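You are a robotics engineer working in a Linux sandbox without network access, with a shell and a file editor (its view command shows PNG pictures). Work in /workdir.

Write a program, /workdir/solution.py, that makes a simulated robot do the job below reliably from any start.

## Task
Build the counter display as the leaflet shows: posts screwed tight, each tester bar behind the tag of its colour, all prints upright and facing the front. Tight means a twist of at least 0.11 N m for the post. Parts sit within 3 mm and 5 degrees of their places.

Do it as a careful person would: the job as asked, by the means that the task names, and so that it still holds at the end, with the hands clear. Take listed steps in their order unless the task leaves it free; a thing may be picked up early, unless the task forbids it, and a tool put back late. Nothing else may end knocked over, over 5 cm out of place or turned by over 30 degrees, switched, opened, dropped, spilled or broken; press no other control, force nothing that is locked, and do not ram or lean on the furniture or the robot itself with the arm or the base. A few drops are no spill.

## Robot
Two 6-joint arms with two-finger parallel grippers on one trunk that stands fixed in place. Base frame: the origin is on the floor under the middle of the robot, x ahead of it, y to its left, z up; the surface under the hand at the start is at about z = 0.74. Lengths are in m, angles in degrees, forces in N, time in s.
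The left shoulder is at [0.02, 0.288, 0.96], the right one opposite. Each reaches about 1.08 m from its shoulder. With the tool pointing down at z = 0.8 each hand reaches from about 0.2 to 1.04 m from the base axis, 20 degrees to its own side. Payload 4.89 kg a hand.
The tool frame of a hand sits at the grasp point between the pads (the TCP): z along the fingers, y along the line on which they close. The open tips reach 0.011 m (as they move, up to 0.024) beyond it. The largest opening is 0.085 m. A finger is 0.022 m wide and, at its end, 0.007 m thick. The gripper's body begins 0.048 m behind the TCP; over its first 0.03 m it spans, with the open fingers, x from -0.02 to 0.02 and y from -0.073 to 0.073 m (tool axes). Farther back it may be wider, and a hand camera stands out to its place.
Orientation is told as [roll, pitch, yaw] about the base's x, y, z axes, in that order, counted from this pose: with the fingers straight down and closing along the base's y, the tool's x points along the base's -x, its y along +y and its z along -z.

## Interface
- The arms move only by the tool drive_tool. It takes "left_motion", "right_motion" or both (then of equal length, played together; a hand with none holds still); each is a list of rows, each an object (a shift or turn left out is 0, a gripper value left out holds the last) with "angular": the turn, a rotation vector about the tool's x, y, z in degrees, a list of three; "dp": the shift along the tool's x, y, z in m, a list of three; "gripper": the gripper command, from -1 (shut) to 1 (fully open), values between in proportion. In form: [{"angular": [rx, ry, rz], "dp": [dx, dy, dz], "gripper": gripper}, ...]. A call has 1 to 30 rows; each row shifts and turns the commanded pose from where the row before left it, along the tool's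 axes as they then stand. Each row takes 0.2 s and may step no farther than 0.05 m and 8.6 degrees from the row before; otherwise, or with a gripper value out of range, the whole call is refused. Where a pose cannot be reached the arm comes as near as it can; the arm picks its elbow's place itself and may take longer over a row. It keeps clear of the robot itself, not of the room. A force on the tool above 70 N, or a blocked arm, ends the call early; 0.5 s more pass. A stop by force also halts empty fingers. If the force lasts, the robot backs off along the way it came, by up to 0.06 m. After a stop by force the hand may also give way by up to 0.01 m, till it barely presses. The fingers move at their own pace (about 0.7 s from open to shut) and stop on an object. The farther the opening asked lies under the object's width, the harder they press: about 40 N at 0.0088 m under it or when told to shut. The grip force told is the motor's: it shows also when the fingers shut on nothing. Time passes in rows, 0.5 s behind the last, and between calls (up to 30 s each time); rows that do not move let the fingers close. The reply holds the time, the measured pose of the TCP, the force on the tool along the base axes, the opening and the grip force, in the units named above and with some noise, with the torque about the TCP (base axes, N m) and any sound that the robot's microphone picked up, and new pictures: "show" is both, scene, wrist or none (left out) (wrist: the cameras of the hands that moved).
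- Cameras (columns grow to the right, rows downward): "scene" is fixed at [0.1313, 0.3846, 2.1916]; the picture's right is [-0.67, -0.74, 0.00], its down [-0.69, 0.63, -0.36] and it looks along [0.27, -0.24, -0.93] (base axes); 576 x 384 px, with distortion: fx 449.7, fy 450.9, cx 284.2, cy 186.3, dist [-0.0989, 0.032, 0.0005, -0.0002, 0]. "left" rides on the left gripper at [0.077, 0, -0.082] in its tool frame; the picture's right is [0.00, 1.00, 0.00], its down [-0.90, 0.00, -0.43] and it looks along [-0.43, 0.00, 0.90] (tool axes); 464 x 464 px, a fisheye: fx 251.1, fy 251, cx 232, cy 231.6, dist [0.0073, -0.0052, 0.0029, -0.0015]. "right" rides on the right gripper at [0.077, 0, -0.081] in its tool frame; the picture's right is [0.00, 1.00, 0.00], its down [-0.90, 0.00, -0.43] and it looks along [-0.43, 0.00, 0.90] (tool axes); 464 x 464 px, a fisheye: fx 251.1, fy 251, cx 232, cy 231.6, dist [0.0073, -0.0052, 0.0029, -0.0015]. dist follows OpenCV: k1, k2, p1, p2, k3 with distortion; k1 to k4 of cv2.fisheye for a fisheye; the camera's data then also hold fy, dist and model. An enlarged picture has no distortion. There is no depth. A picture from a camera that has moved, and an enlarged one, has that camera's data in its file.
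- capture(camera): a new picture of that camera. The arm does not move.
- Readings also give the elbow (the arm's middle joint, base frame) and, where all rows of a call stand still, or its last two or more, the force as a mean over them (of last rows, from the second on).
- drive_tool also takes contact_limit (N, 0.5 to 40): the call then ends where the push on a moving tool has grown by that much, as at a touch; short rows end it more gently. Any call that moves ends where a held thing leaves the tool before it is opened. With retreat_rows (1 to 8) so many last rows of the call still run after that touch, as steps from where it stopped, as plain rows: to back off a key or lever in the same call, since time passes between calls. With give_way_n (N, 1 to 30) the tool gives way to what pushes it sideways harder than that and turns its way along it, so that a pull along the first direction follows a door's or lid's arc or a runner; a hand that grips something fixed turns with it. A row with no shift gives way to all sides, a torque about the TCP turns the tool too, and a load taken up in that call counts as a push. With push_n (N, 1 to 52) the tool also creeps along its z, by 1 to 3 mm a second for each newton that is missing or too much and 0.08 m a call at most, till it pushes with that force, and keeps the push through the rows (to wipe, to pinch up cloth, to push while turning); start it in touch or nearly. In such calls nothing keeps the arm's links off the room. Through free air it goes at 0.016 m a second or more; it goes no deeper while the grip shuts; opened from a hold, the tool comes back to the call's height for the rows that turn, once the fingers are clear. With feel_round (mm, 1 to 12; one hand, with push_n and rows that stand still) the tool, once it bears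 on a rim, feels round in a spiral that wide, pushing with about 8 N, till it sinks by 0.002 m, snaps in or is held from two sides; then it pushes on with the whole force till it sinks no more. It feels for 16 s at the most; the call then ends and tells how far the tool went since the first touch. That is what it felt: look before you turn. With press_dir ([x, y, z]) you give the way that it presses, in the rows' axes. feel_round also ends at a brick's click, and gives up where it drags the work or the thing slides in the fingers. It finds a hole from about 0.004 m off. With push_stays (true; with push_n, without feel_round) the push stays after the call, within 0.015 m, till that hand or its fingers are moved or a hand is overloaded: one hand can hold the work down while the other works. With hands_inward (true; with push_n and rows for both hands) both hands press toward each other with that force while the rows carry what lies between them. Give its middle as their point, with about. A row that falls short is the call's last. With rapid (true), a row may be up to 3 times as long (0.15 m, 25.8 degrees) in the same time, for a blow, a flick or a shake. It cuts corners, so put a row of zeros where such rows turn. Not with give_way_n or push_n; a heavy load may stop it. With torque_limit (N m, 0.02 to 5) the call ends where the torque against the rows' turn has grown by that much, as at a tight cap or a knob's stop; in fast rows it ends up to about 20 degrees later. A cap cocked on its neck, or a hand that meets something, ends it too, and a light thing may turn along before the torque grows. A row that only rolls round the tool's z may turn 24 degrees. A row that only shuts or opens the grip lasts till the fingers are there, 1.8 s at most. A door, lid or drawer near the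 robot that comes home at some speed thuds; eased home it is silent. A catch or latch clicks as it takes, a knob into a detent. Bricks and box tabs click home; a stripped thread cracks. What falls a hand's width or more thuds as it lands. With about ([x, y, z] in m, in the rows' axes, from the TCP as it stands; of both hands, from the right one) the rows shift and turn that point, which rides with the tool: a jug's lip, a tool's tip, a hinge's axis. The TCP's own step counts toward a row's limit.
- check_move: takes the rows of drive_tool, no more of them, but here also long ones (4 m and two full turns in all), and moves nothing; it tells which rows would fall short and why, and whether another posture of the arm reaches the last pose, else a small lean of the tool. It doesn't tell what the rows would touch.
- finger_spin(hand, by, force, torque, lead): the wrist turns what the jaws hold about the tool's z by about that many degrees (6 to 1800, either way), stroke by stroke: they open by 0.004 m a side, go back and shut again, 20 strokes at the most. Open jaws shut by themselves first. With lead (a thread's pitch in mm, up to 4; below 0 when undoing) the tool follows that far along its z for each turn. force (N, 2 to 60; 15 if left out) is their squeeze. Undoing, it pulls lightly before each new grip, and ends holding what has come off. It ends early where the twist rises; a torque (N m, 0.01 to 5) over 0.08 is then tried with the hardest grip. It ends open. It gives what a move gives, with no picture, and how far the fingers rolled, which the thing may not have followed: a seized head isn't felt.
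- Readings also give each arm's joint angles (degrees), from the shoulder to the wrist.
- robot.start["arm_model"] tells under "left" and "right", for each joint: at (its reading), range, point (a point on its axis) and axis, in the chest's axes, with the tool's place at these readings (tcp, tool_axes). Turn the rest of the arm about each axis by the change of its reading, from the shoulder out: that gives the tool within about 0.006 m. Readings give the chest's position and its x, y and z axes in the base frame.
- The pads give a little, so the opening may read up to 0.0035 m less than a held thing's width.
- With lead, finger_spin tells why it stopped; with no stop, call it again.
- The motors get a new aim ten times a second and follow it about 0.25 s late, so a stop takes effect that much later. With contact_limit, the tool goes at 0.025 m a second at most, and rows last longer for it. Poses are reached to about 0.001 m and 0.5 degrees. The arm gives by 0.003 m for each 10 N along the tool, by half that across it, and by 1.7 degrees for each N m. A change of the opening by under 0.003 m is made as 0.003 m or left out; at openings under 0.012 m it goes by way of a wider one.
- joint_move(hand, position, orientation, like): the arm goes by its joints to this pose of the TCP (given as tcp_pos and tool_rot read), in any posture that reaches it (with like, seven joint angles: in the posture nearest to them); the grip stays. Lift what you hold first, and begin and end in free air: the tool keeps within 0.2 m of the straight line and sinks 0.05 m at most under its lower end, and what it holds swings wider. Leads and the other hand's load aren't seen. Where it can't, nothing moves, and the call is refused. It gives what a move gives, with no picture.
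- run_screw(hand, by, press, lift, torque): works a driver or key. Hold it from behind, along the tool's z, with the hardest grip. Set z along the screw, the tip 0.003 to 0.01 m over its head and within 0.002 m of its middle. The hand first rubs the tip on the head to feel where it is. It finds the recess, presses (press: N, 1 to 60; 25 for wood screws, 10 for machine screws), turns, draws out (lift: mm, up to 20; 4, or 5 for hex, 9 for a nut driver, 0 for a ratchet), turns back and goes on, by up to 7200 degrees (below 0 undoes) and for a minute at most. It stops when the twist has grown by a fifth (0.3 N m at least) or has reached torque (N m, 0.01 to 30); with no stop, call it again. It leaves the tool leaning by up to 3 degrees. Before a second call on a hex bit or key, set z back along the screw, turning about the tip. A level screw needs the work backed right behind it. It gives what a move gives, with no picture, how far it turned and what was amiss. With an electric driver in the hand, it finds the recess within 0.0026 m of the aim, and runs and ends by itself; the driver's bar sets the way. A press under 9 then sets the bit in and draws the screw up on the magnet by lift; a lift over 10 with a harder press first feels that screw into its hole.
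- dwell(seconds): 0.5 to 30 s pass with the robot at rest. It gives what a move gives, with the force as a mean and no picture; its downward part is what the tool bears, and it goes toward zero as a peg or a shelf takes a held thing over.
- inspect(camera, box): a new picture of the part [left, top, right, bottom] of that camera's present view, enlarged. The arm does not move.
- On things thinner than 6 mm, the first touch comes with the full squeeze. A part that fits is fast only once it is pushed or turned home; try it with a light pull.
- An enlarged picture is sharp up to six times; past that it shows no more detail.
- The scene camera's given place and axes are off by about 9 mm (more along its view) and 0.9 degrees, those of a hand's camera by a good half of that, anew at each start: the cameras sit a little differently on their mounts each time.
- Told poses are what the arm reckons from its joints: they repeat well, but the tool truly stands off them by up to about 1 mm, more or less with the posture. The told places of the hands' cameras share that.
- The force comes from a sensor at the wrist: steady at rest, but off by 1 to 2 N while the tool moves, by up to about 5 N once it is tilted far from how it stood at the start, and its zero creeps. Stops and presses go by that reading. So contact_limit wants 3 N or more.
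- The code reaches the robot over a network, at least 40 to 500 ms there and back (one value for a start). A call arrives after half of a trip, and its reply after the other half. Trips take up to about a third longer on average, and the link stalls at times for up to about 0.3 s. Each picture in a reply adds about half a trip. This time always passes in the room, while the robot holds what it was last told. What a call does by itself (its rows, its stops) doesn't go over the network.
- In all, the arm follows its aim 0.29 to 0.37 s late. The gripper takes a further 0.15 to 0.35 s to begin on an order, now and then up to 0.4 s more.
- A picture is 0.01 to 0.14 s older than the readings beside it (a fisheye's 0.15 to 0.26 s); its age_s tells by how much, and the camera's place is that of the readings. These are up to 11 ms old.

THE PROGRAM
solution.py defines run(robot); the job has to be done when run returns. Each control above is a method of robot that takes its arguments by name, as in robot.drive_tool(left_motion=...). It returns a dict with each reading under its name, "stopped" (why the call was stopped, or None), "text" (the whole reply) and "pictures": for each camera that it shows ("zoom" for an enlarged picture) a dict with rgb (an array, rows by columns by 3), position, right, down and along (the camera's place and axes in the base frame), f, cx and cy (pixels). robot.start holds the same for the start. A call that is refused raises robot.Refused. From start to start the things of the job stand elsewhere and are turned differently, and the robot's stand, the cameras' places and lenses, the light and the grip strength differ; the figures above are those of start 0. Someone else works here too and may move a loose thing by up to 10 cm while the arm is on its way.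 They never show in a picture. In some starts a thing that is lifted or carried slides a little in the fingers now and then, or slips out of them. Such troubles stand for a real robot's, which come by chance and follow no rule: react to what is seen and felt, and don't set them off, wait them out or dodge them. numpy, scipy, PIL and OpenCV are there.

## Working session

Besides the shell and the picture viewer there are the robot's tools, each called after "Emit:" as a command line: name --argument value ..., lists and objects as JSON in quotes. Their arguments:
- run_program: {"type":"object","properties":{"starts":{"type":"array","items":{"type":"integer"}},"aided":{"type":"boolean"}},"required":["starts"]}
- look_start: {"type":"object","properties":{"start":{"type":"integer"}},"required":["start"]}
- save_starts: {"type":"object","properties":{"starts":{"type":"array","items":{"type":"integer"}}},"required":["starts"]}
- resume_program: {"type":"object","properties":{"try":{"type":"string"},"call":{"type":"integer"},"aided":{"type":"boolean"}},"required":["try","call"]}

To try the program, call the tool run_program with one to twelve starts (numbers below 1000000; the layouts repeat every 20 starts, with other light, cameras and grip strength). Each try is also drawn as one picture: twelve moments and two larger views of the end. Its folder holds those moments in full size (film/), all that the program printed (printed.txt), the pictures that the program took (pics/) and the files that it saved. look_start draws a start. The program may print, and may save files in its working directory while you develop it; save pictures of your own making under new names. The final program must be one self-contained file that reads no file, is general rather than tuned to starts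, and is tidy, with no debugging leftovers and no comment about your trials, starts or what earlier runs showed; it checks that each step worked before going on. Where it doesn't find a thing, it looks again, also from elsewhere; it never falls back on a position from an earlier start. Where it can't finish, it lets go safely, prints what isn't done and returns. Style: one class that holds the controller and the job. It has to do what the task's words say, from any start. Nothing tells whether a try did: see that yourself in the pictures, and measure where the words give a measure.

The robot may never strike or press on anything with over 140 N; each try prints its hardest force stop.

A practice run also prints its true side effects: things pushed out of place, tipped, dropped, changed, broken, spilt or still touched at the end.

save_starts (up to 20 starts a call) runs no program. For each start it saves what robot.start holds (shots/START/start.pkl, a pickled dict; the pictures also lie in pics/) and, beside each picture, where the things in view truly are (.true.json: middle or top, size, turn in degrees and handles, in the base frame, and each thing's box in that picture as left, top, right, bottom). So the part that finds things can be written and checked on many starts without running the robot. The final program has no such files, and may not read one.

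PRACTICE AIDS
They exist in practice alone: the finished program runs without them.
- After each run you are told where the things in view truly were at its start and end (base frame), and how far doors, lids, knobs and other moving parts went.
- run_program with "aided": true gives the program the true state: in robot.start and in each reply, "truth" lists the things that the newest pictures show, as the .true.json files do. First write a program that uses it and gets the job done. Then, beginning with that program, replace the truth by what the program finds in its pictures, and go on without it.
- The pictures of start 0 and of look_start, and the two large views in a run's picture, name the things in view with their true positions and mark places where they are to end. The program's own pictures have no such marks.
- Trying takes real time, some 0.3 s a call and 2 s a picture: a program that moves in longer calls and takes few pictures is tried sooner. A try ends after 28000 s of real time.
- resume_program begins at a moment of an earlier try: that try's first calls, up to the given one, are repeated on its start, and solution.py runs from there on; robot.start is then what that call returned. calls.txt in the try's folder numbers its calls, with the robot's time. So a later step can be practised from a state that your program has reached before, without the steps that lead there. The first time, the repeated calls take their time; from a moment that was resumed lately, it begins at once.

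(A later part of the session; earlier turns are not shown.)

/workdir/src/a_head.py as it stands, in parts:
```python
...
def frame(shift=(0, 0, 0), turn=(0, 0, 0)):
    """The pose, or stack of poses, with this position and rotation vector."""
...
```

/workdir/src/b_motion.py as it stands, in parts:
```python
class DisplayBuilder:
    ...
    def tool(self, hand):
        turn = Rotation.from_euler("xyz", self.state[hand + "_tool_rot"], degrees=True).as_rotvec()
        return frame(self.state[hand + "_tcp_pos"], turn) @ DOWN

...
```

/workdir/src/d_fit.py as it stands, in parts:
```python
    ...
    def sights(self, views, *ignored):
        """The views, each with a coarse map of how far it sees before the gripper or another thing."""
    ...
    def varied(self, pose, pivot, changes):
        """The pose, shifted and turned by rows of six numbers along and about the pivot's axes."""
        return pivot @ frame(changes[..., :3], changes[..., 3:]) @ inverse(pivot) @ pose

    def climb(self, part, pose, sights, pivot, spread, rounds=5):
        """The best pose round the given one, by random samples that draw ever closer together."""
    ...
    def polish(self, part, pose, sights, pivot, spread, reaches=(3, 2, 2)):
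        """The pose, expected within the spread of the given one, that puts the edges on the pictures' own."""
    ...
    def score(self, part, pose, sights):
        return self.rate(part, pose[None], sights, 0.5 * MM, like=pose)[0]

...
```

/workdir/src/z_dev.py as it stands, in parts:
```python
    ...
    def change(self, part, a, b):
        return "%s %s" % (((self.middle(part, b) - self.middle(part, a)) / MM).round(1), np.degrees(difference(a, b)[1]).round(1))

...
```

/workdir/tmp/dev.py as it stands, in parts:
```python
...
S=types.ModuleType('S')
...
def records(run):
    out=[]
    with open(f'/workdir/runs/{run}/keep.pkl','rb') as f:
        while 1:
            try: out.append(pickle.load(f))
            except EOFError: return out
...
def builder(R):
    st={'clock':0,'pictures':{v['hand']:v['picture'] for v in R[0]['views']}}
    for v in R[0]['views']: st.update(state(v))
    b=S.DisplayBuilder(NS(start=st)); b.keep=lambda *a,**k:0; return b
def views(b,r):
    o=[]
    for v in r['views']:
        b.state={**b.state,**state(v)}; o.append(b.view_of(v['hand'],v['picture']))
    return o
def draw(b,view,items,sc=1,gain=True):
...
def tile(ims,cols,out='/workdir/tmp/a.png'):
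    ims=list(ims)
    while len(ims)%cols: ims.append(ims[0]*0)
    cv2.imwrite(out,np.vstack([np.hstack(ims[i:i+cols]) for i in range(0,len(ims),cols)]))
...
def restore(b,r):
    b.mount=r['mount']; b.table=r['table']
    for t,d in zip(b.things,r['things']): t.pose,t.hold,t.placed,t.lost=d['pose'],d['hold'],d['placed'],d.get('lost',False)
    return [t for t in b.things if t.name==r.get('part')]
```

```bash
cd /workdir; cat src/z_dev.py src/y_tail.py tmp/dev.py; ls runs/020_start41; cat runs/020_start41/log.txt | cut -c1-170
```

```text
#DEV{
    def log(self, *args):
        np.set_printoptions(suppress=True)
        import re
        text = re.sub(r" +", " ", " ".join(map(str, args))).replace("[ ", "[").replace(" ]", "]")
        self.lines = getattr(self, "lines", []) + [text]
        with open("log.txt", "a") as f:
            print("%4.0f" % self.state["clock"], text, file=f)

    def finish(self):
        import time
        print("cpu %.0f pecks %d" % (time.process_time(), sum("peck" in l for l in self.lines)), *[l for l in self.lines if "TROUBLE" in l or "!stop" in l][:6])

    def truth(self, kind):
        names = dict(base="display base", cheek="stepped cheek", post="post", shelf="display shelf", tag="scent tag", bar="tester soap bar", header="header sign")
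        return [t for t in self.state.get("truth", []) if t["name"] == names[kind]]

    def brief(self, part, pose):
        if pose is None:
            return ""
        return "%s %s" % ((self.middle(part, pose) / MM).round(1), Rotation.from_matrix(pose[:3, :3]).as_rotvec(degrees=True).round(1))

    def change(self, part, a, b):
        return "%s %s" % (((self.middle(part, b) - self.middle(part, a)) / MM).round(1), np.degrees(difference(a, b)[1]).round(1))

    def keep(self, name, views, **more):
        import pickle
        data = [dict(hand=v.hand, picture=v.raw, tool=v.tool, width=v.width) for v in views]
        with open("keep.pkl", "ab") as f:
            pickle.dump(dict(name=name, clock=self.state["clock"], views=data, mount=dict(self.mount), wood=dict(self.wood), table=self.table,
                             things=[dict(kind=t.kind, colour=t.colour, pose=t.pose, hold=t.hold, placed=t.placed, lost=t.lost) for t in self.things],
                             truth=self.state.get("truth"), **more), f)
#DEV}


def run(robot):
    DisplayBuilder(robot).build()
import pickle,numpy as np,time,sys,os,cv2,glob
from types import SimpleNamespace as NS
from lib import R2rpy
np.set_printoptions(precision=2,suppress=True,linewidth=200)
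import types
S=types.ModuleType('S')
exec(compile(''.join(open(f).read() for f in sorted(glob.glob('/workdir/src/[a-h]_*.py'))+['/workdir/src/z_dev.py']),'all','exec'),S.__dict__)
def records(run):
    out=[]
    with open(f'/workdir/runs/{run}/keep.pkl','rb') as f:
        while 1:
            try: out.append(pickle.load(f))
            except EOFError: return out
def state(v):
    h=v['hand']; return {h+'_tcp_pos':v['tool'][:3,3],h+'_tool_rot':R2rpy(v['tool'][:3,:3]),h+'_grip_width':v['width']}
def builder(R):
    st={'clock':0,'pictures':{v['hand']:v['picture'] for v in R[0]['views']}}
    for v in R[0]['views']: st.update(state(v))
    b=S.DisplayBuilder(NS(start=st)); b.keep=lambda *a,**k:0; return b
def views(b,r):
    o=[]
    for v in r['views']:
        b.state={**b.state,**state(v)}; o.append(b.view_of(v['hand'],v['picture']))
    return o
def draw(b,view,items,sc=1,gain=True):
    im=view.raw['rgb'][...,::-1].copy()
    if gain: im=np.clip(im*(190/np.percentile(im,97)),0,255).astype(np.uint8)
    im=cv2.resize(im,None,fx=sc,fy=sc,interpolation=cv2.INTER_CUBIC)
    for part,pose in items:
        sight=b.sights([view],part)[0]; eye=view.camera[:3,3]
        P,_,_,sh,_=S.outline(part.shape,pose,eye); px,_,_,free=b.sample(sight,P)
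        for u in ((px+.5)*sc-.5)[sh&free&b.unhidden(part.shape,pose,eye)]: cv2.circle(im,(int(u[0]*16),int(u[1]*16)),11,(0,0,255),-1,cv2.LINE_AA,4)
    return im[::-1,::-1].copy()
def tile(ims,cols,out='/workdir/tmp/a.png'):
    ims=list(ims)
    while len(ims)%cols: ims.append(ims[0]*0)
    cv2.imwrite(out,np.vstack([np.hstack(ims[i:i+cols]) for i in range(0,len(ims),cols)]))
def true_parts(b,T):
    """things with poses from the truth list"""
    names={'stepped cheek':'cheek','post':'post','display shelf':'shelf','scent tag':'tag','tester soap bar':'bar','header sign':'header'}
    T=sorted([t for t in T if t['name'] in names],key=lambda t:(t['name'],t['centre'][0])); out=[]; n={}
    for t in T:
        k=names[t['name']]; i=n[k]=n.get(k,-1)+1
        p=b.thing(k,{'tag':['charcoal','rose','oat','mint'],'bar':['oat','mint','charcoal','rose']}.get(k,[None]*4)[i])
        tilt=t['tilt'] if k=='header' and t['tilt']>45 else 0
        p.pose=S.frame(t['centre'],[0,0,np.radians(t['yaw']+90)])@S.frame(turn=[0,-np.radians(tilt),0])@S.frame(-p.shape.middle); p.truth=t; out.append(p)
    return out
def restore(b,r):
    b.mount=r['mount']; b.table=r['table']
    for t,d in zip(b.things,r['things']): t.pose,t.hold,t.placed,t.lost=d['pose'],d['hold'],d['placed'],d.get('lost',False)
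    return [t for t in b.things if t.name==r.get('part')]
calls.txt
film
film.png
keep.pkl
log.txt
pics
printed.txt
solution.py
   0  base 0.68 [537.3 130.2 755.] [-0.1 -0. 0.1]
  32  calibrated left [0.92 -0.01 0.25 0.82 0.08 -0.03 0.25 -0. -0. 0. 0. 0.07] 0.131 [0.5423 0.1302 0.7394]
  67  calibrated right [-0.18 -0.39 -1.76 0.55 0.35 0.05 0.02 0.02 0.35 0. 0. -0.11] 0.193 [0.5427 0.1306 0.7412]
  91  search shelf 0.76 [487.4 586.9 755.6] [1.8 -1.6 96.8]
  91  search shelf 0.75 [497.7 498.9 755.7] [0.1 -0.1 96.8]
  91  search cheek 0.59 [506.5 424.8 799.1] [-0. 0. 6.6]
  91  search cheek 0.48 [511.9 378.1 799.1] [-0. 0. 6.4]
 144  search post 0.67 [487.6 -292.5 852.6] [-0.2 -0.1 -178.1]
 144  search post 0.62 [407.8 -292.9 852.2] [-0. 0.2 -8.9]
 144  search mint bar 0.69 [448.3 -125.4 782.2] [0. -0. 179.7]
 144  search rose bar 0.67 [560.6 -125.2 781.5] [-0. 0. 179.8]
 144  search charcoal bar 0.48 [504.3 -125.5 782.2] [-0. 0. -179.8]
 144  search oat bar 0.51 [392.2 -125.3 782.3] [-0.1 0. -179.9]
 144  search mint tag 0.54 [560.2 -226.4 764.5] [0. -0. -179.8]
 144  search rose tag 0.53 [448.2 -225.9 765.2] [0. -0. -179.5]
 144  search charcoal tag 0.39 [392.2 -227.3 756.] [0. -0. -179.9]
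 144  search charcoal tag 0.47 [417.1 -68.2 744.] [69.2 69.4 -69.2]
 144  search oat tag 0.46 [504.3 -226.3 764.2] [-0. 0. 179.7]
 193  search header 0.66 [709.8 -149. 792.1] [-1.6 2.9 -43.6]
 193 == cheek
 193  plan cheek left cost 0.0 width 0.01 along [0. 0. -1.] [22. 0. 88.]
 214  follow cheek 0.64 [-0.8 0.4 1.] [0. -0. 0.1]
 221  shut left 0.0099 25.7 [0.1, -0.3, 0.3]
 227  hold cheek 0.61 [-0.4 -0.4 0.3] [-0. -0.2 0.6]
 227  follow base 0.72 [-0.2 -0.8 -1.7] [0.1 0. 0.2]
 234  peck [0. 0.] [0.2 -0.4 0.2] [-0.2, -0.4, 0.4]
 238  follow base 0.74 [0.1 -0. 0.1] [0.2 0. 0.]
 238  seated cheek 0.67 [0.3 0.1 0.2] [-0. 0.1 0.1]
 238 == cheek
 238  plan cheek left cost 0.0 width 0.01 along [0. 0. -1.] [22. 0. 88.]
 246  follow cheek 0.61 [-0.9 0.4 0.9] [0.1 -0.1 0.2]
 254  shut left 0.0099 25.8 [0.0, -0.3, 0.5]
 262  hold cheek 0.59 [-0. -0.1 0.4] [-0.1 -0.2 0.]
 262  follow base 0.74 [-1.7 0.1 0.] [-0.1 0. 0.1]
 269  peck [0. 0.] [-0.1 -0.1 -0.1] [0.2, -0.8, 1.0]
 274  follow base 0.73 [-0.1 -0.4 0.1] [-0.1 -0. 0.]
 274  seated cheek 0.68 [-0.1 0.4 -0.2] [0.1 -0.1 -0.1]
 274 == post
 274  plan post right cost 0.4 width 0.022 along [0.26 0. -0.97] [-4. 0. 178.]
 287  follow post 0.67 [0.7 0.2 -0.4] [-0.1 -0. 0.]
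 296  shut right 0.022 25.9 [-1.3, -0.5, -0.1]
 304  hold post 0.52 [-0.9 0.9 0.2] [-0.1 -0.2 0.]
 304  follow base 0.67 [2.2 1.3 1.1] [-0.1 0. -0.3]
 308  hold post 0.54 [-1. 1. 0.1] [-0. -0.1 0.]
 308  follow base 0.67 [-0.2 0.1 0.2] [-0.1 -0. 0.1]
 314  peck [0. 0.] [0.1 -0.5 -0.3] [-0.8, -0.9, -0.1]
 319  follow base 0.68 [0.2 0.2 -0.1] [-0.1 -0. -0.]
 319  seated post 0.57 [-0.3 -0.5 0.3] [0.1 -0.1 0.]
 334  follow post 0.61 [-0. -1.5 -1.5] [0.4 -0. -1.1]
 405  spin 1050.0 None [0.6262 0.2403 0.9375]
 451  spin 381.0 the twist at the wrist rose to the torque asked for [0.6258 0.2403 0.9363]
 455  follow base 0.74 [-0.1 -0.5 -0.9] [0.2 -0. 0.1]
 455  seated post 0.64 [0.2 -0.6 -0.2] [0.2 -0.1 -0.1]
 455 == post
 455  plan post right cost 0.0 width 0.022 along [0. 0. -1.] [-0. 0. 178.]
 467  follow post 0.65 [0.5 0.8 -0.] [-0.1 -0. -0.]
 474  shut right 0.022 26.1 [-1.2, -0.6, 0.5]
 482  hold post 0.57 [0.1 0.6 -0.8] [0. 0.2 0.]
 482  follow base 0.74 [0.3 -0.2 0.9] [-0.1 0. -0.2]
 489  peck [0. 0.] [0.3 0.4 -1.5] [-0.6, -1.0, 0.0]
 493  follow base 0.75 [-0.8 -0.2 -0.1] [-0. 0. -0.1]
 493  seated post 0.54 [0.2 0.9 -0.5] [0.1 0.1 0.1]
 508  follow post 0.60 [-0.6 -0.5 -1.9] [0.3 -0.1 1.2]
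 579  spin 1080.0 None [0.625 0.0194 0.9406]
 616  spin 304.0 the twist at the wrist rose to the torque asked for [0.6253 0.0197 0.9398]
 620  follow base 0.75 [-0.7 -0.7 -0.9] [0. 0.1 0.2]
 620  seated post 0.68 [-0.3 -0.3 0.1] [0. -0.1 0.]
 620 == shelf
 620  plan shelf left cost 0.0 width 0.056 along [0. -0. -1.] [0. 0. 23.]
 631  follow shelf 0.73 [-0.5 0.1 1.5] [-0.2 -0. 0.]
 639  shut left 0.0561 26.0 [-0.5, -0.1, 0.7]
 648  hold shelf 0.70 [-1.2 -0.7 0.] [-0.1 0.1 0.2]
 648  follow base 0.56 [0.1 1.1 -0.] [0. -0. -0.]
 655  peck [0. 0.] [1.1 0.5 -0.4] [-0.4, -0.1, 0.8]
 659  follow base 0.67 [0.3 0.1 -0.4] [0. 0. 0.1]
 659  seated shelf 0.71 [-0.8 -0.7 0.5] [0.1 0. 0.]
 659 == shelf
 659  plan shelf left cost 0.0 width 0.056 along [0. -0. -1.] [0. 0. 23.]
 669  follow shelf 0.74 [0.2 -0.5 1.3] [-1.6 -0.2 0.]
 678  shut left 0.0561 25.8 [1.0, -0.3, 1.1]
 687  hold shelf 0.70 [-2.3 -0.7 0.4] [-0.2 0.3 0.]
 687  follow base 0.56 [0.2 0. 0.] [-0. -0. 0.]
 694  peck [0. 0.] [1.2 -0.2 0.] [-0.4, -0.3, 1.0]
 699  follow base 0.60 [-0.2 -0.6 0.5] [-0. -0. 0.1]
 699  seated shelf 0.74 [-0.6 -0.6 -0.2] [0.2 -0. -0.]
 699 == mint tag
 699  plan mint tag right cost 0.1 width 0.006 along [0. -0. -1.] [0. 0. 39.]
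 713  follow mint tag 0.78 [-0.1 0.4 0.7] [-0. -0. -0.2]
 720  shut right 0.0059 25.4 [1.8, -0.7, 0.6]
 729  hold mint tag 0.48 [-1. 0.8 -0.3] [0.6 -0. -0.1]
 729  follow shelf 0.62 [-1.4 0.6 2.2] [0. -0. -0.2]
 736  peck [0. 0.] [0.3 -0.2 -0.9] [-0.9, -1.5, 1.5]
 740  follow shelf 0.63 [-0.1 -0.1 0.3] [-0. -0. -0.]
 740  seated mint tag 0.74 [-0. 0. -0.9] [-0.2 -0. -0.1]
 740 == rose tag
 740  plan rose tag right cost 0.0 width 0.006 along [0. -0. -1.] [0. 0. 39.]
 749  follow rose tag 0.81 [-0.2 0.1 1.] [-0.1 -0. -0.6]
 756  shut right 0.0059 24.9 [1.2, -1.0, 0.8]
 764  hold rose tag 0.44 [-0.5 0.8 -1.2] [0.7 -0.2 0.1]
 764  follow shelf 0.59 [-0.5 -0.2 -0.4] [-0. -0. 0.2]
 771  peck [0. 0.] [0.5 0.2 -1.] [-1.1, -1.7, 4.3]
 776  follow shelf 0.62 [0.2 -0.2 0.5] [-0. -0. -0.1]
 776  seated rose tag 0.79 [0.1 -0.1 -0.2] [-0.7 -0.1 -0.1]
 776 == charcoal tag
 776  TROUBLE no hand can take the charcoal tag to its place
 776  TROUBLE no hand can take the charcoal tag to its place
 776  TROUBLE no hand can take the charcoal tag to its place
 776  TROUBLE no hand can take the charcoal tag to its place
 776  TROUBLE no hand can take the charcoal tag to its place
```

```bash
cd /workdir; grep -n -i -E "charcoal|TROUBLE|!stop" runs/020_start45/log.txt | cut -c1-200; echo; tail -60 runs/020_start48/log.txt | cut -c1-170
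```

```text
12: 141  search charcoal bar 0.54 [704.2 -274.6 782.] [0. -0. -179.5]
17: 141  search charcoal tag 0.35 [593.5 -375.6 773.2] [-0. -0. -179.2]
18: 141  search charcoal tag 0.46 [618.2 -218.4 744.7] [69.4 69.2 -69.4]
127: 810 == charcoal tag
128: 810  TROUBLE no hand can take the charcoal tag to its place
129: 810  TROUBLE no hand can take the charcoal tag to its place
130: 810  TROUBLE no hand can take the charcoal tag to its place
131: 810  TROUBLE no hand can take the charcoal tag to its place
132: 810  TROUBLE no hand can take the charcoal tag to its place

 909  shut right 0.0213 24.0 [-0.4, 0.6, 0.3]
 916  hold rose bar 0.54 [-0.1 0.2 0.2] [-0.3 0.1 -0.3]
 916  follow shelf 0.61 [0.5 1. 0.5] [-0. 0. -0.1]
 922  peck [0. 0.] [-0.5 -0.1 0.1] [0.7, -0.1, 0.4]
 926  follow shelf 0.58 [-0.3 -0.2 0.1] [0. -0. -0.1]
 926  seated rose bar 0.70 [-0.2 0.2 -0.5] [-0.1 -0.4 -0.]
 926 == charcoal bar
 926  plan charcoal bar left cost 0.0 width 0.021 along [0. -0. -1.] [0. 0. 68.]
 942  follow charcoal bar 0.55 [-0.3 -0.2 -0.6] [-0. -0.1 0.]
 949  shut left 0.0207 24.0 [-0.3, -0.2, 0.4]
 956  hold charcoal bar 0.54 [0.9 0.8 -7.4] [-8.5 -0.4 0.1]
 956  follow shelf 0.50 [-0.4 -0.3 -0.9] [-0. -0. 0.3]
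 960  hold charcoal bar 0.51 [0.8 0.8 0.6] [0.1 -0.1 0.1]
 960  follow shelf 0.61 [-0. -0.1 -0.4] [0. -0. 0.]
 966  peck [0. 0.] [0.3 0.5 3.9] [-0.3, -0.4, -0.4]
 968  push [0.3 0.5 -2.3] [-0.1, 1.1, 4.6]
 972  follow shelf 0.62 [-0. -0. 0.3] [0. -0. -0.1]
 972  seated charcoal bar 0.59 [1. -2.3 -1.3] [-0.1 -0.7 0.]
 972 == oat bar
 972  plan oat bar left cost 0.0 width 0.021 along [0. -0. -1.] [0. 0. 68.]
 980  follow oat bar 0.52 [0.1 -0.7 -0.3] [0.1 -0.1 0.4]
 988  shut left 0.0213 23.8 [0.7, 0.2, 0.8]
 994  hold oat bar 0.51 [-0.7 0.8 -1.8] [-8. 1.3 -0.2]
 994  follow shelf 0.55 [0.4 -0.1 -0.5] [0. 0. 0.1]
 997  hold oat bar 0.48 [0.7 1. 0.9] [-0.4 -0. -0.3]
 997  follow shelf 0.53 [-0.3 0.1 0.3] [0. 0. 0.]
1004  peck [0. 0.] [-0.2 -0.3 4.8] [-0.3, 0.3, -0.7]
1006  push [-0.1 0. -2.5] [0.0, 1.7, 4.4]
1010  follow shelf 0.56 [0.4 -0.4 -0.] [0. 0. 0.2]
1010  seated oat bar 0.63 [0.7 -2. -0.1] [0.6 -0.1 0.1]
1010 == header
1010  plan header right cost 10.6 width 0.012 along [-1. 0. 0.] [29. -0. 6.]
1026  follow header 0.71 [0.7 0.2 1.2] [0.1 -0.6 0.]
1033  shut right 0.0109 23.4 [0.2, -0.2, 0.4]
1035  hold header 0.62 [0.1 0.3 -0.9] [-0.7 0.1 -0.2]
1043  hold header 0.58 [0.1 0.9 0.4] [-0. 0.1 -0.]
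1062  shut left 0.0059 23.2 [-1.0, 2.5, -0.5]
1076  hold header 0.53 [0.3 -0.6 -0.6] [-0. 0.1 -0.1]
1076  follow base 0.16 [0.6 -2.8 0.7] [0.1 0.2 0.4]
1102  search base 0.22 [738.9 64.1 738.8] [0. -0. -90.4]
1126  search base 0.23 [741.4 51.3 746.3] [0. -0. -90.2]
1126  TROUBLE the base is nowhere to be seen
1149  hold header 0.55 [0.6 3.5 0.7] [0.4 -0. -0.]
1149  follow base 0.50 [10.1 -0.2 1.] [-0.2 0.2 -0.3]
1152  hold header 0.53 [0.5 0.7 0.1] [-0.3 -0.1 0.1]
1152  follow base 0.51 [-9.7 -5.1 0.8] [0.1 -0.1 0.9]
1156  hold header 0.53 [1. 0.8 0.2] [-0. -0.1 -0.1]
1156  follow base 0.51 [11.9 4.8 -0.1] [0. -0.3 -0.2]
1159  hold header 0.54 [0.8 0.3 0.4] [-0.1 -0. -0.]
1159  follow base 0.51 [-11.1 3.7 2.1] [-0. 0.2 0.1]
1162  hold header 0.54 [0.7 0.4 0.3] [-0. -0.1 -0.1]
1162  follow base 0.52 [11.2 1.2 -2.5] [0.1 -0. -0.3]
1166  hold header 0.54 [0.8 0.7 0.4] [-0.2 -0.1 -0.]
1166  follow base 0.53 [-10.8 0.8 -0.7] [-0.2 -0.2 -0.2]
1166  TROUBLE the header can't be lined up with its place
1169  hold header 0.53 [0.8 0.3 0.2] [-0. -0. -0.]
1169  follow base 0.17 [-1.9 4.5 -0.6] [-0.2 0. 0.1]
1196  search base 0.18 [742.5 110.7 750.6] [-0. 0. 91.4]
1220  search base 0.14 [745.5 109.8 756.5] [-0. -0. 90.]
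1220  TROUBLE the base is nowhere to be seen
```

```bash
cd /workdir; cat > tmp/t15.py <<'E'
from dev import *
R=records('020_start48'); b=builder(R)
H=[r for r in R if r['name']=='hover' and r['part']=='header']
print(len(H))
ims=[]
for r in H[:3]:
    p=restore(b,r)[0]; V=views(b,r)
    for v in V:
        im=draw(b,v,[(p,p.pose),(b.base,b.base.pose)]); print(im.shape)
        ims.append(cv2.resize(im,(464,464)))
tile(ims,3)
E
cd tmp; python t15.py
```

```text
8
(464, 464, 3)
(464, 464, 3)
(464, 464, 3)
(464, 464, 3)
(464, 464, 3)
(464, 464, 3)
```

View /workdir/tmp/a.png

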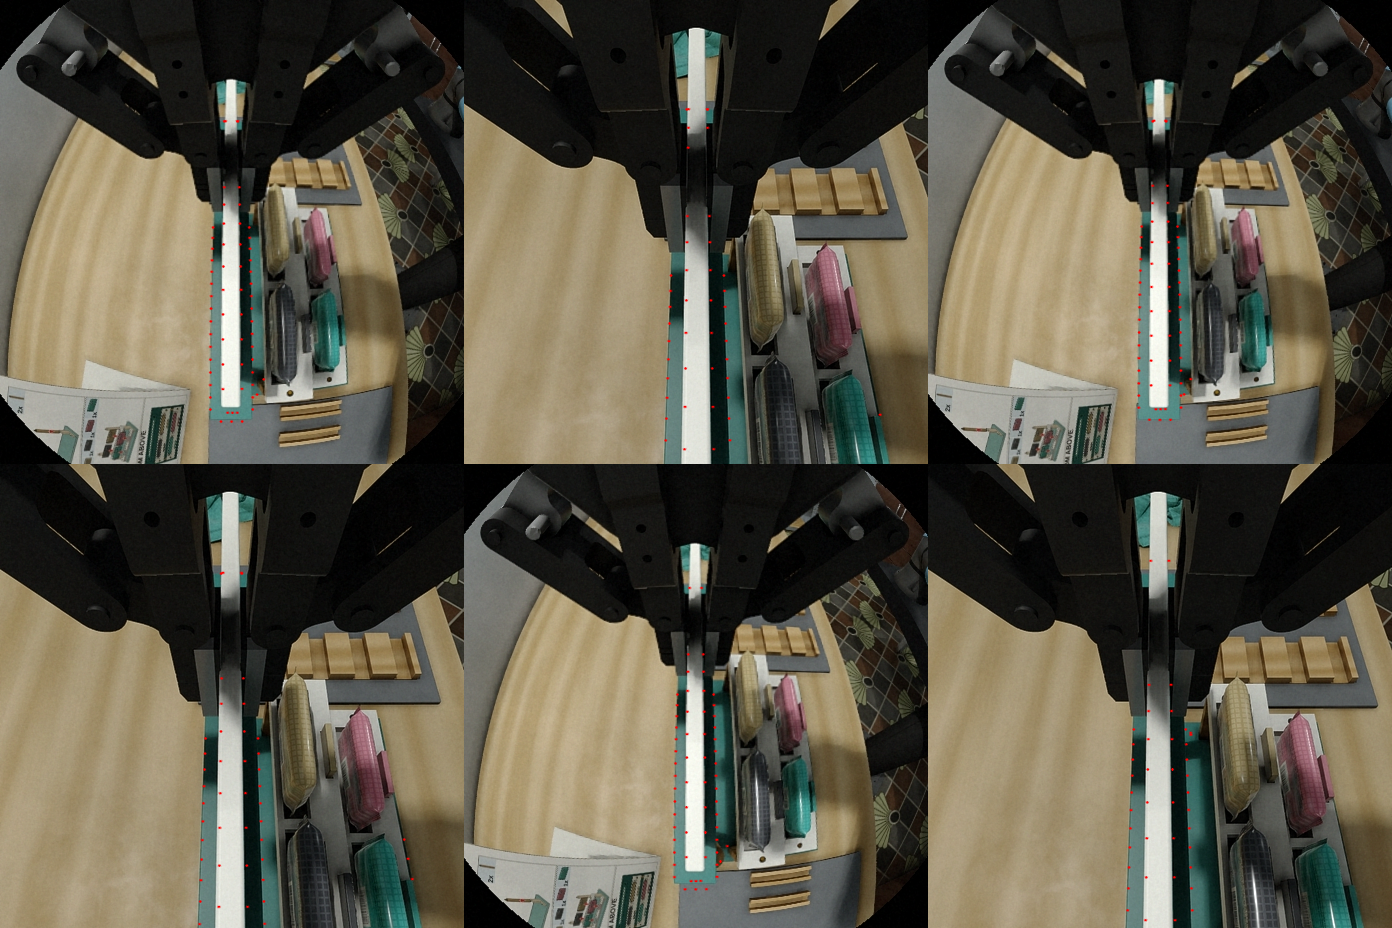

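View /workdir/runs/020_start48/film.png

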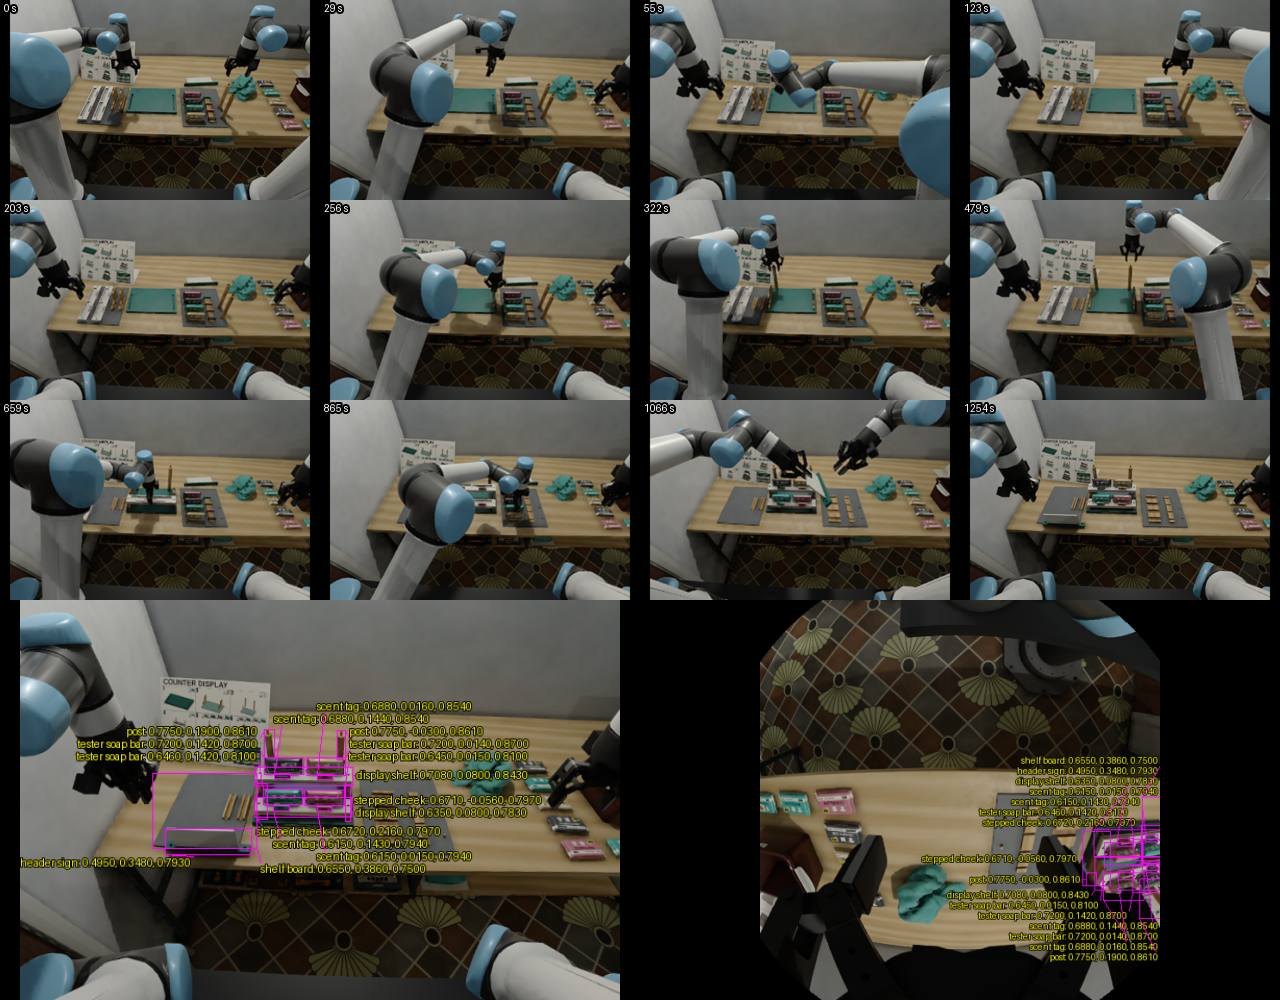

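```bash
cd /workdir; cat > tmp/t15.py <<'E'
from dev import *
R=records('020_start48'); b=builder(R)
ims=[]
for name in ('rose bar','charcoal bar','oat bar'):
  H=[r for r in R if r['name']=='hover' and r['part']==name]
  for r in H[:2]:
    p=restore(b,r)[0]; V=views(b,r)
    v=V[1]
    im=draw(b,v,[(p,p.pose)]); ims.append(im)
tile(ims,3)
E
cd tmp; python t15.py; grep -n "bar" ../runs/020_start48/log.txt | head -40; grep -n "charcoal tag" ../runs/020_start48/log.txt ../runs/019_start0/*.txt
```

```text
10: 132  search mint bar 0.69 [599.4 -174.6 781.8] [-0. 0. 179.3]
11: 132  search rose bar 0.64 [711.9 -174.8 781.9] [-0.1 0. 179.4]
12: 132  search charcoal bar 0.48 [655.5 -175.1 782.] [0. -0. -0.1]
13: 132  search oat bar 0.53 [543.3 -174.2 781.4] [0.1 0. 179.5]
134: 844 == mint bar
135: 844  plan mint bar left cost 0.4 width 0.021 along [0. -0. -1.] [0. 0. 72.]
136: 860  follow mint bar 0.52 [-0.3 -0.5 0.7] [-0.1 -0.2 0.4]
138: 874  hold mint bar 0.53 [-0.6 1.8 -0.5] [-5. -0.4 -0.]
140: 877  hold mint bar 0.51 [0.9 0.4 0.5] [0.1 -0.5 0.]
144: 888  seated mint bar 0.68 [0.1 -1.1 1.3] [0.3 -0.7 -0.2]
145: 888 == rose bar
146: 888  plan rose bar right cost 0.5 width 0.021 along [0. -0. -1.] [0. 0. 72.]
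147: 902  follow rose bar 0.62 [-0.7 0.3 0.8] [-0.1 -0.2 0.]
149: 916  hold rose bar 0.54 [-0.1 0.2 0.2] [-0.3 0.1 -0.3]
153: 926  seated rose bar 0.70 [-0.2 0.2 -0.5] [-0.1 -0.4 -0.]
154: 926 == charcoal bar
155: 926  plan charcoal bar left cost 0.0 width 0.021 along [0. -0. -1.] [0. 0. 68.]
156: 942  follow charcoal bar 0.55 [-0.3 -0.2 -0.6] [-0. -0.1 0.]
158: 956  hold charcoal bar 0.54 [0.9 0.8 -7.4] [-8.5 -0.4 0.1]
160: 960  hold charcoal bar 0.51 [0.8 0.8 0.6] [0.1 -0.1 0.1]
165: 972  seated charcoal bar 0.59 [1. -2.3 -1.3] [-0.1 -0.7 0.]
166: 972 == oat bar
167: 972  plan oat bar left cost 0.0 width 0.021 along [0. -0. -1.] [0. 0. 68.]
168: 980  follow oat bar 0.52 [0.1 -0.7 -0.3] [0.1 -0.1 0.4]
170: 994  hold oat bar 0.51 [-0.7 0.8 -1.8] [-8. 1.3 -0.2]
172: 997  hold oat bar 0.48 [0.7 1. 0.9] [-0.4 -0. -0.3]
177:1010  seated oat bar 0.63 [0.7 -2. -0.1] [0.6 -0.1 0.1]
../runs/020_start48/log.txt:16: 132  search charcoal tag 0.43 [543. -274.7 765.3] [0. 0. 179.3]
../runs/020_start48/log.txt:116: 781 == charcoal tag
../runs/020_start48/log.txt:117: 781  plan charcoal tag right cost 0.2 width 0.006 along [0. -0. -1.] [0. 0. 39.]
../runs/020_start48/log.txt:118: 789  follow charcoal tag 0.61 [-0.1 -1. -0.] [0.1 0.4 0.4]
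../runs/020_start48/log.txt:120: 803  hold charcoal tag 0.61 [0. 0.7 -0.4] [0.5 -0. 0.2]
../runs/020_start48/log.txt:124: 813  seated charcoal tag 0.62 [0.2 -0.2 -0.] [-1. 0.1 -0.3]
../runs/019_start0/printed.txt:28: 124   search charcoal tag 0.45 [ 407.6 -257.6  755.8] [0.  0.  1.4]
../runs/019_start0/printed.txt:158: 700 == charcoal tag
../runs/019_start0/printed.txt:159: 700   plan charcoal tag right cost 0.5 width 0.006 along [ 0. -0. -1.] [ 0.  0. 42.]
../runs/019_start0/printed.txt:162: 705   follow charcoal tag 0.25 [ 0.2 -0.4 -0. ] [ 0.  -0.  -0.3]
../runs/019_start0/printed.txt:166: 721   search charcoal tag 0.49 [ 448.3 -326.5  765.6] [   0.1    0.  -178.8]
../runs/019_start0/printed.txt:167: 721   plan charcoal tag right cost 0.3 width 0.006 along [ 0. -0. -1.] [ 0.  0. 39.]
../runs/019_start0/printed.txt:170: 743   follow charcoal tag 0.62 [-1.7  0.6  1.3] [ 0.5 -0.1 -0. ]
../runs/019_start0/printed.txt:174: 757   hold charcoal tag 0.63 [-0.3  1.3 -1.8] [0.8 0.1 1.1]
../runs/019_start0/printed.txt:180: 767   seated charcoal tag 0.66 [ 0.1 -0.5 -0.1] [ 0.1  0.3 -0.5]
```

View /workdir/tmp/a.png

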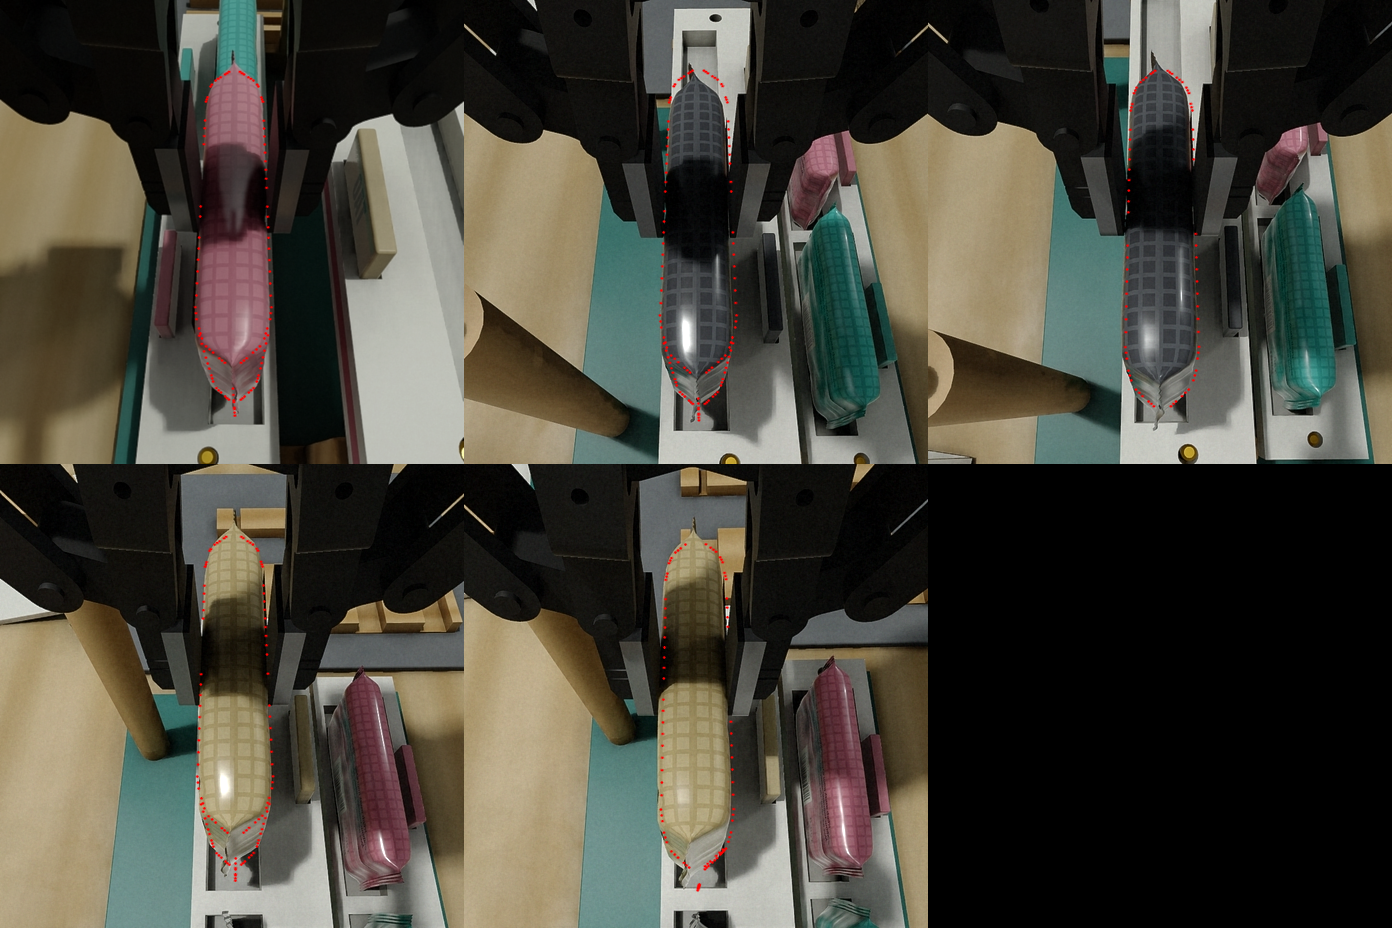

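```bash
cd /workdir; cat > tmp/t16.py <<'E'
from dev import *
from scipy.spatial.transform import Rotation
MM,DEG=S.MM,S.DEG
for run in ('020_start48','019_start0'):
  R=records(run); b=builder(R); seen=set()
  for r in R:
    if r['name']!='hover' or 'bar' not in r['part'] or r['part'] in seen: continue
    seen.add(r['part'])
    p=restore(b,r)[0]; V=views(b,r); tool=V[-1].tool; sg=b.sights(V,p); piv=tool@S.frame(0.015*S.Z)
    near=np.array([1.5 * MM, 0.4 * MM, 1.5 * MM, 0.4 * DEG, 1.5 * DEG, 0.4 * DEG])
    print(run,r['part'],r['hand'])
    for t in (-12,-8,-4,0,4,8,12):
        st=b.varied(tool@p.hold,piv,np.array([0,0,0,0,t*DEG,0]))
        f=b.climb(p,st,sg,piv,near*(3,1,3,1,.01,1)); f=b.polish(p,f,sg,piv,near*(1,1,1,1,.01,1))
        print('  ',t,'%.2f'%b.score(p,f,sg),np.round(b.terms,2).ravel(),b.change(p,p.pose,f))
    f=b.polish(p,p.pose,sg,piv,near); print('   near %.2f'%b.score(p,f,sg),b.change(p,p.pose,f))
E
cd tmp; python t16.py; sed -n 134,144p ../runs/020_start48/log.txt
```

```text
020_start48 mint bar left
   -12 0.49 [0.64 0.45 0.96 0.27] [-0.5 -0.2 -4.3] [-12.1   0.3  -0.5]
   -8 0.54 [0.7  0.45 0.96 0.27] [-0.5 -0.1 -3.1] [-8.1 -0.2 -0.2]
   -4 0.53 [0.69 0.46 0.96 0.28] [-0.5  1.5 -0.4] [-4.1 -0.7 -0. ]
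   0 0.51 [0.68 0.45 0.96 0.28] [-0.4  0.5  0.3] [-0.1 -0.9  0. ]
   4 0.43 [0.59 0.42 0.95 0.28] [-0.3 -1.3  0.8] [ 3.9 -0.4 -0.1]
   8 0.40 [0.55 0.39 0.96 0.27] [-0.5 -5.1  0.2] [ 7.9 -0.  -0.1]
   12 0.35 [0.48 0.42 0.95 0.24] [-0.4 -2.6  4.8] [11.9  0.8 -0.9]
   near 0.45 [-0.3  0.1  0.1] [ 0.1 -0.1 -0.4]
020_start48 rose bar right
   -12 0.63 [0.67 0.85 0.99 0.26] [ 0.2 -0.9 -3.5] [11.9  0.2  0. ]
   -8 0.59 [0.63 0.84 0.99 0.27] [ 0.3 -2.6 -1. ] [ 7.9 -0.4 -0.4]
   -4 0.60 [0.65 0.84 0.98 0.27] [-0.2 -1.8 -0. ] [ 3.9  0.3 -0.5]
   0 0.54 [0.57 0.83 0.98 0.27] [ 0.3 -1.   0.9] [-0.  -0.6 -0.3]
   4 0.52 [0.56 0.84 0.98 0.27] [0.3 0.3 2.6] [-4.   0.2  0.2]
   8 0.47 [0.5  0.83 0.98 0.26] [0.5 1.5 4.1] [-8.1  0.3  0.1]
   12 0.38 [0.4  0.87 0.98 0.25] [0.6 1.3 6.8] [-12.    0.3   0.2]
   near 0.54 [-0.   0.1  0.2] [-0.3 -0.  -0.3]
020_start48 charcoal bar left
   -12 0.53 [0.68 0.69 0.63 0.26] [ 0.5 -1.  -9.9] [-12.2   0.3   0.2]
   -8 0.53 [0.68 0.69 0.64 0.26] [ 0.8  0.7 -7.6] [-8.2 -0.3 -0. ]
   -4 0.52 [0.66 0.72 0.59 0.27] [ 0.5  1.2 -6.2] [-4.2 -0.2 -0. ]
   0 0.53 [0.66 0.74 0.59 0.28] [ 0.8 -0.4 -5.8] [-0.2 -1.1  0.2]
   4 0.43 [0.54 0.73 0.59 0.28] [ 0.6 -1.7 -5.8] [ 3.8 -0.9  0. ]
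   8 0.39 [0.49 0.73 0.59 0.27] [ 0.8 -2.3 -3. ] [ 7.8 -0.4 -0. ]
   12 0.38 [0.48 0.72 0.58 0.26] [ 0.5 -2.7 -0.9] [11.8 -0.3  0.1]
   near 0.38 [ 0.3 -0.2 -1.3] [-0.1 -0.4  0.1]
020_start48 oat bar left
   -12 0.45 [0.57 0.5  0.95 0.17] [ 0.3 -7.3  7.6] [-12.1   0.4   0.4]
   -8 0.51 [0.65 0.48 0.99 0.23] [-0.3  0.3 -2.2] [-8.2  0.4 -0.2]
   -4 0.48 [0.62 0.46 1.   0.24] [ 0.2  1.  -0.1] [-4.1 -0.4 -0.3]
   0 0.46 [0.6  0.44 1.   0.25] [-0.5 -1.6 -0.2] [-0.2  0.9 -0.6]
   4 0.36 [0.48 0.42 0.99 0.26] [ 0.4 -1.9  0.6] [ 3.9 -0.6 -0.4]
   8 0.33 [0.46 0.37 0.97 0.24] [ 0.5 -3.5  2.1] [ 7.9 -0.5 -0.6]
   12 0.27 [0.36 0.44 0.99 0.18] [ 0.8 -2.1 14.6] [11.9  0.7  0.1]
   near 0.36 [ 0.1 -0.2 -0.2] [ 0.2  0.1 -0.1]
019_start0 mint bar right
   -12 0.69 [0.73 0.85 0.99 0.26] [ 0.1 -6.5 -2.1] [12.  -0.  -0.3]
   -8 0.67 [0.71 0.85 0.99 0.27] [-0.4 -8.1  0.2] [ 8.   1.2 -0.1]
   -4 0.64 [0.68 0.85 0.99 0.27] [-0.2 -7.1  0.8] [ 4.   0.4 -0.2]
   0 0.56 [0.6  0.83 0.99 0.28] [-0.2 -5.6  0.9] [ 0.  -0.1 -0.2]
   4 0.54 [0.58 0.83 0.99 0.27] [ 0.5 -5.4  3.6] [-4.  0. -0.]
   8 0.51 [0.55 0.83 0.98 0.26] [ 0.3 -4.8  4.9] [-8.  -0.2  0.2]
   12 0.48 [0.51 0.83 0.98 0.24] [-0.  -3.6  6.5] [-12.   0.   0.]
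   near 0.43 [-0.   0.2 -1.6] [ 0.4 -0.3 -0.1]
019_start0 rose bar left
   -12 0.49 [0.6  0.55 0.94 0.26] [-0.   4.  -5.2] [-11.9  -0.4  -0.8]
   -8 0.53 [0.67 0.53 0.95 0.25] [-0.3  5.3 -3.1] [-7.8 -0.4 -0.4]
   -4 0.51 [0.65 0.51 0.95 0.27] [-0.2  5.6 -1.5] [-3.9 -0.7 -0.3]
   0 0.49 [0.63 0.48 0.95 0.28] [-0.7  4.3 -1. ] [ 0.1  0.4 -0.4]
   4 0.43 [0.57 0.46 0.94 0.28] [-0.2  2.8 -0.3] [ 4.2 -0.8 -0.4]
   8 0.39 [0.53 0.42 0.93 0.26] [-0.2  2.   1.7] [ 8.1 -0.1 -0.9]
   12 0.34 [0.48 0.38 0.92 0.24] [-0.2  1.4  3.6] [12.1  0.4 -1.2]
   near 0.27 [-0.3  0.3 -0.3] [0.1 0.2 0.1]
019_start0 charcoal bar left
   -12 0.51 [0.63 0.67 0.76 0.25] [ 0.1  4.3 -3.4] [-11.9  -0.2   0.1]
   -8 0.48 [0.57 0.76 0.75 0.28] [-0.  -1.  -6.3] [-7.9 -0.1  0.3]
   -4 0.52 [0.62 0.76 0.73 0.27] [-0.1  3.3 -1.5] [-3.9  0.7  0. ]
   0 0.52 [0.64 0.75 0.7  0.28] [0.3 5.  1.4] [ 0.1 -0.7  0.3]
   4 0.46 [0.56 0.75 0.7  0.28] [-0.1  2.9  1.8] [4.1 0.9 0.2]
   8 0.42 [0.51 0.75 0.7  0.26] [0.5 3.4 4.5] [ 8.1 -0.  -0.2]
   12 0.39 [0.47 0.74 0.71 0.24] [0.3 2.1 6.2] [12.1  0.8 -0.3]
   near 0.36 [ 0.2  0.4 -0.2] [0.5 0.1 0.3]
019_start0 oat bar right
   -12 0.46 [0.57 0.53 1.   0.2 ] [-0.7 -1.7 15.1] [12.   0.7  0.4]
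   -8 0.46 [0.58 0.5  1.   0.21] [-0.5 -0.4 15.8] [8.  0.6 0.1]
   -4 0.46 [0.58 0.5  1.   0.23] [-0.5 -1.8 12.4] [4.  0.2 0.7]
   0 0.46 [0.6  0.45 1.   0.22] [-0.2 -0.9 13.6] [ 0.  -0.8  0.7]
   4 0.40 [0.54 0.41 1.   0.22] [-0.1 -0.1 13.3] [-4.  -1.   0.6]
   8 0.37 [0.52 0.36 0.98 0.2 ] [-0.5  1.  15. ] [-8.  -1.   0.6]
   12 0.28 [0.4  0.4  0.82 0.23] [  0.6 -11.9   6.6] [-12.   -0.3  -0.4]
   near 0.21 [0.2 0.4 0.6] [ 0.2  0.2 -0.2]
 844 == mint bar
 844  plan mint bar left cost 0.4 width 0.021 along [0. -0. -1.] [0. 0. 72.]
 860  follow mint bar 0.52 [-0.3 -0.5 0.7] [-0.1 -0.2 0.4]
 867  shut left 0.0213 23.8 [-0.2, 0.6, 1.6]
 874  hold mint bar 0.53 [-0.6 1.8 -0.5] [-5. -0.4 -0.]
 874  follow shelf 0.47 [-0.2 -0.6 -1.2] [-0. -0. 0.3]
 877  hold mint bar 0.51 [0.9 0.4 0.5] [0.1 -0.5 0.]
 877  follow shelf 0.56 [-0.2 -0.3 -0.3] [0. -0. 0.]
 884  peck [0. 0.] [0.3 0.4 1.6] [-0.4, 1.3, -0.7]
 888  follow shelf 0.59 [-0.1 -0.4 -0.1] [0. -0. -0.1]
 888  seated mint bar 0.68 [0.1 -1.1 1.3] [0.3 -0.7 -0.2]
```

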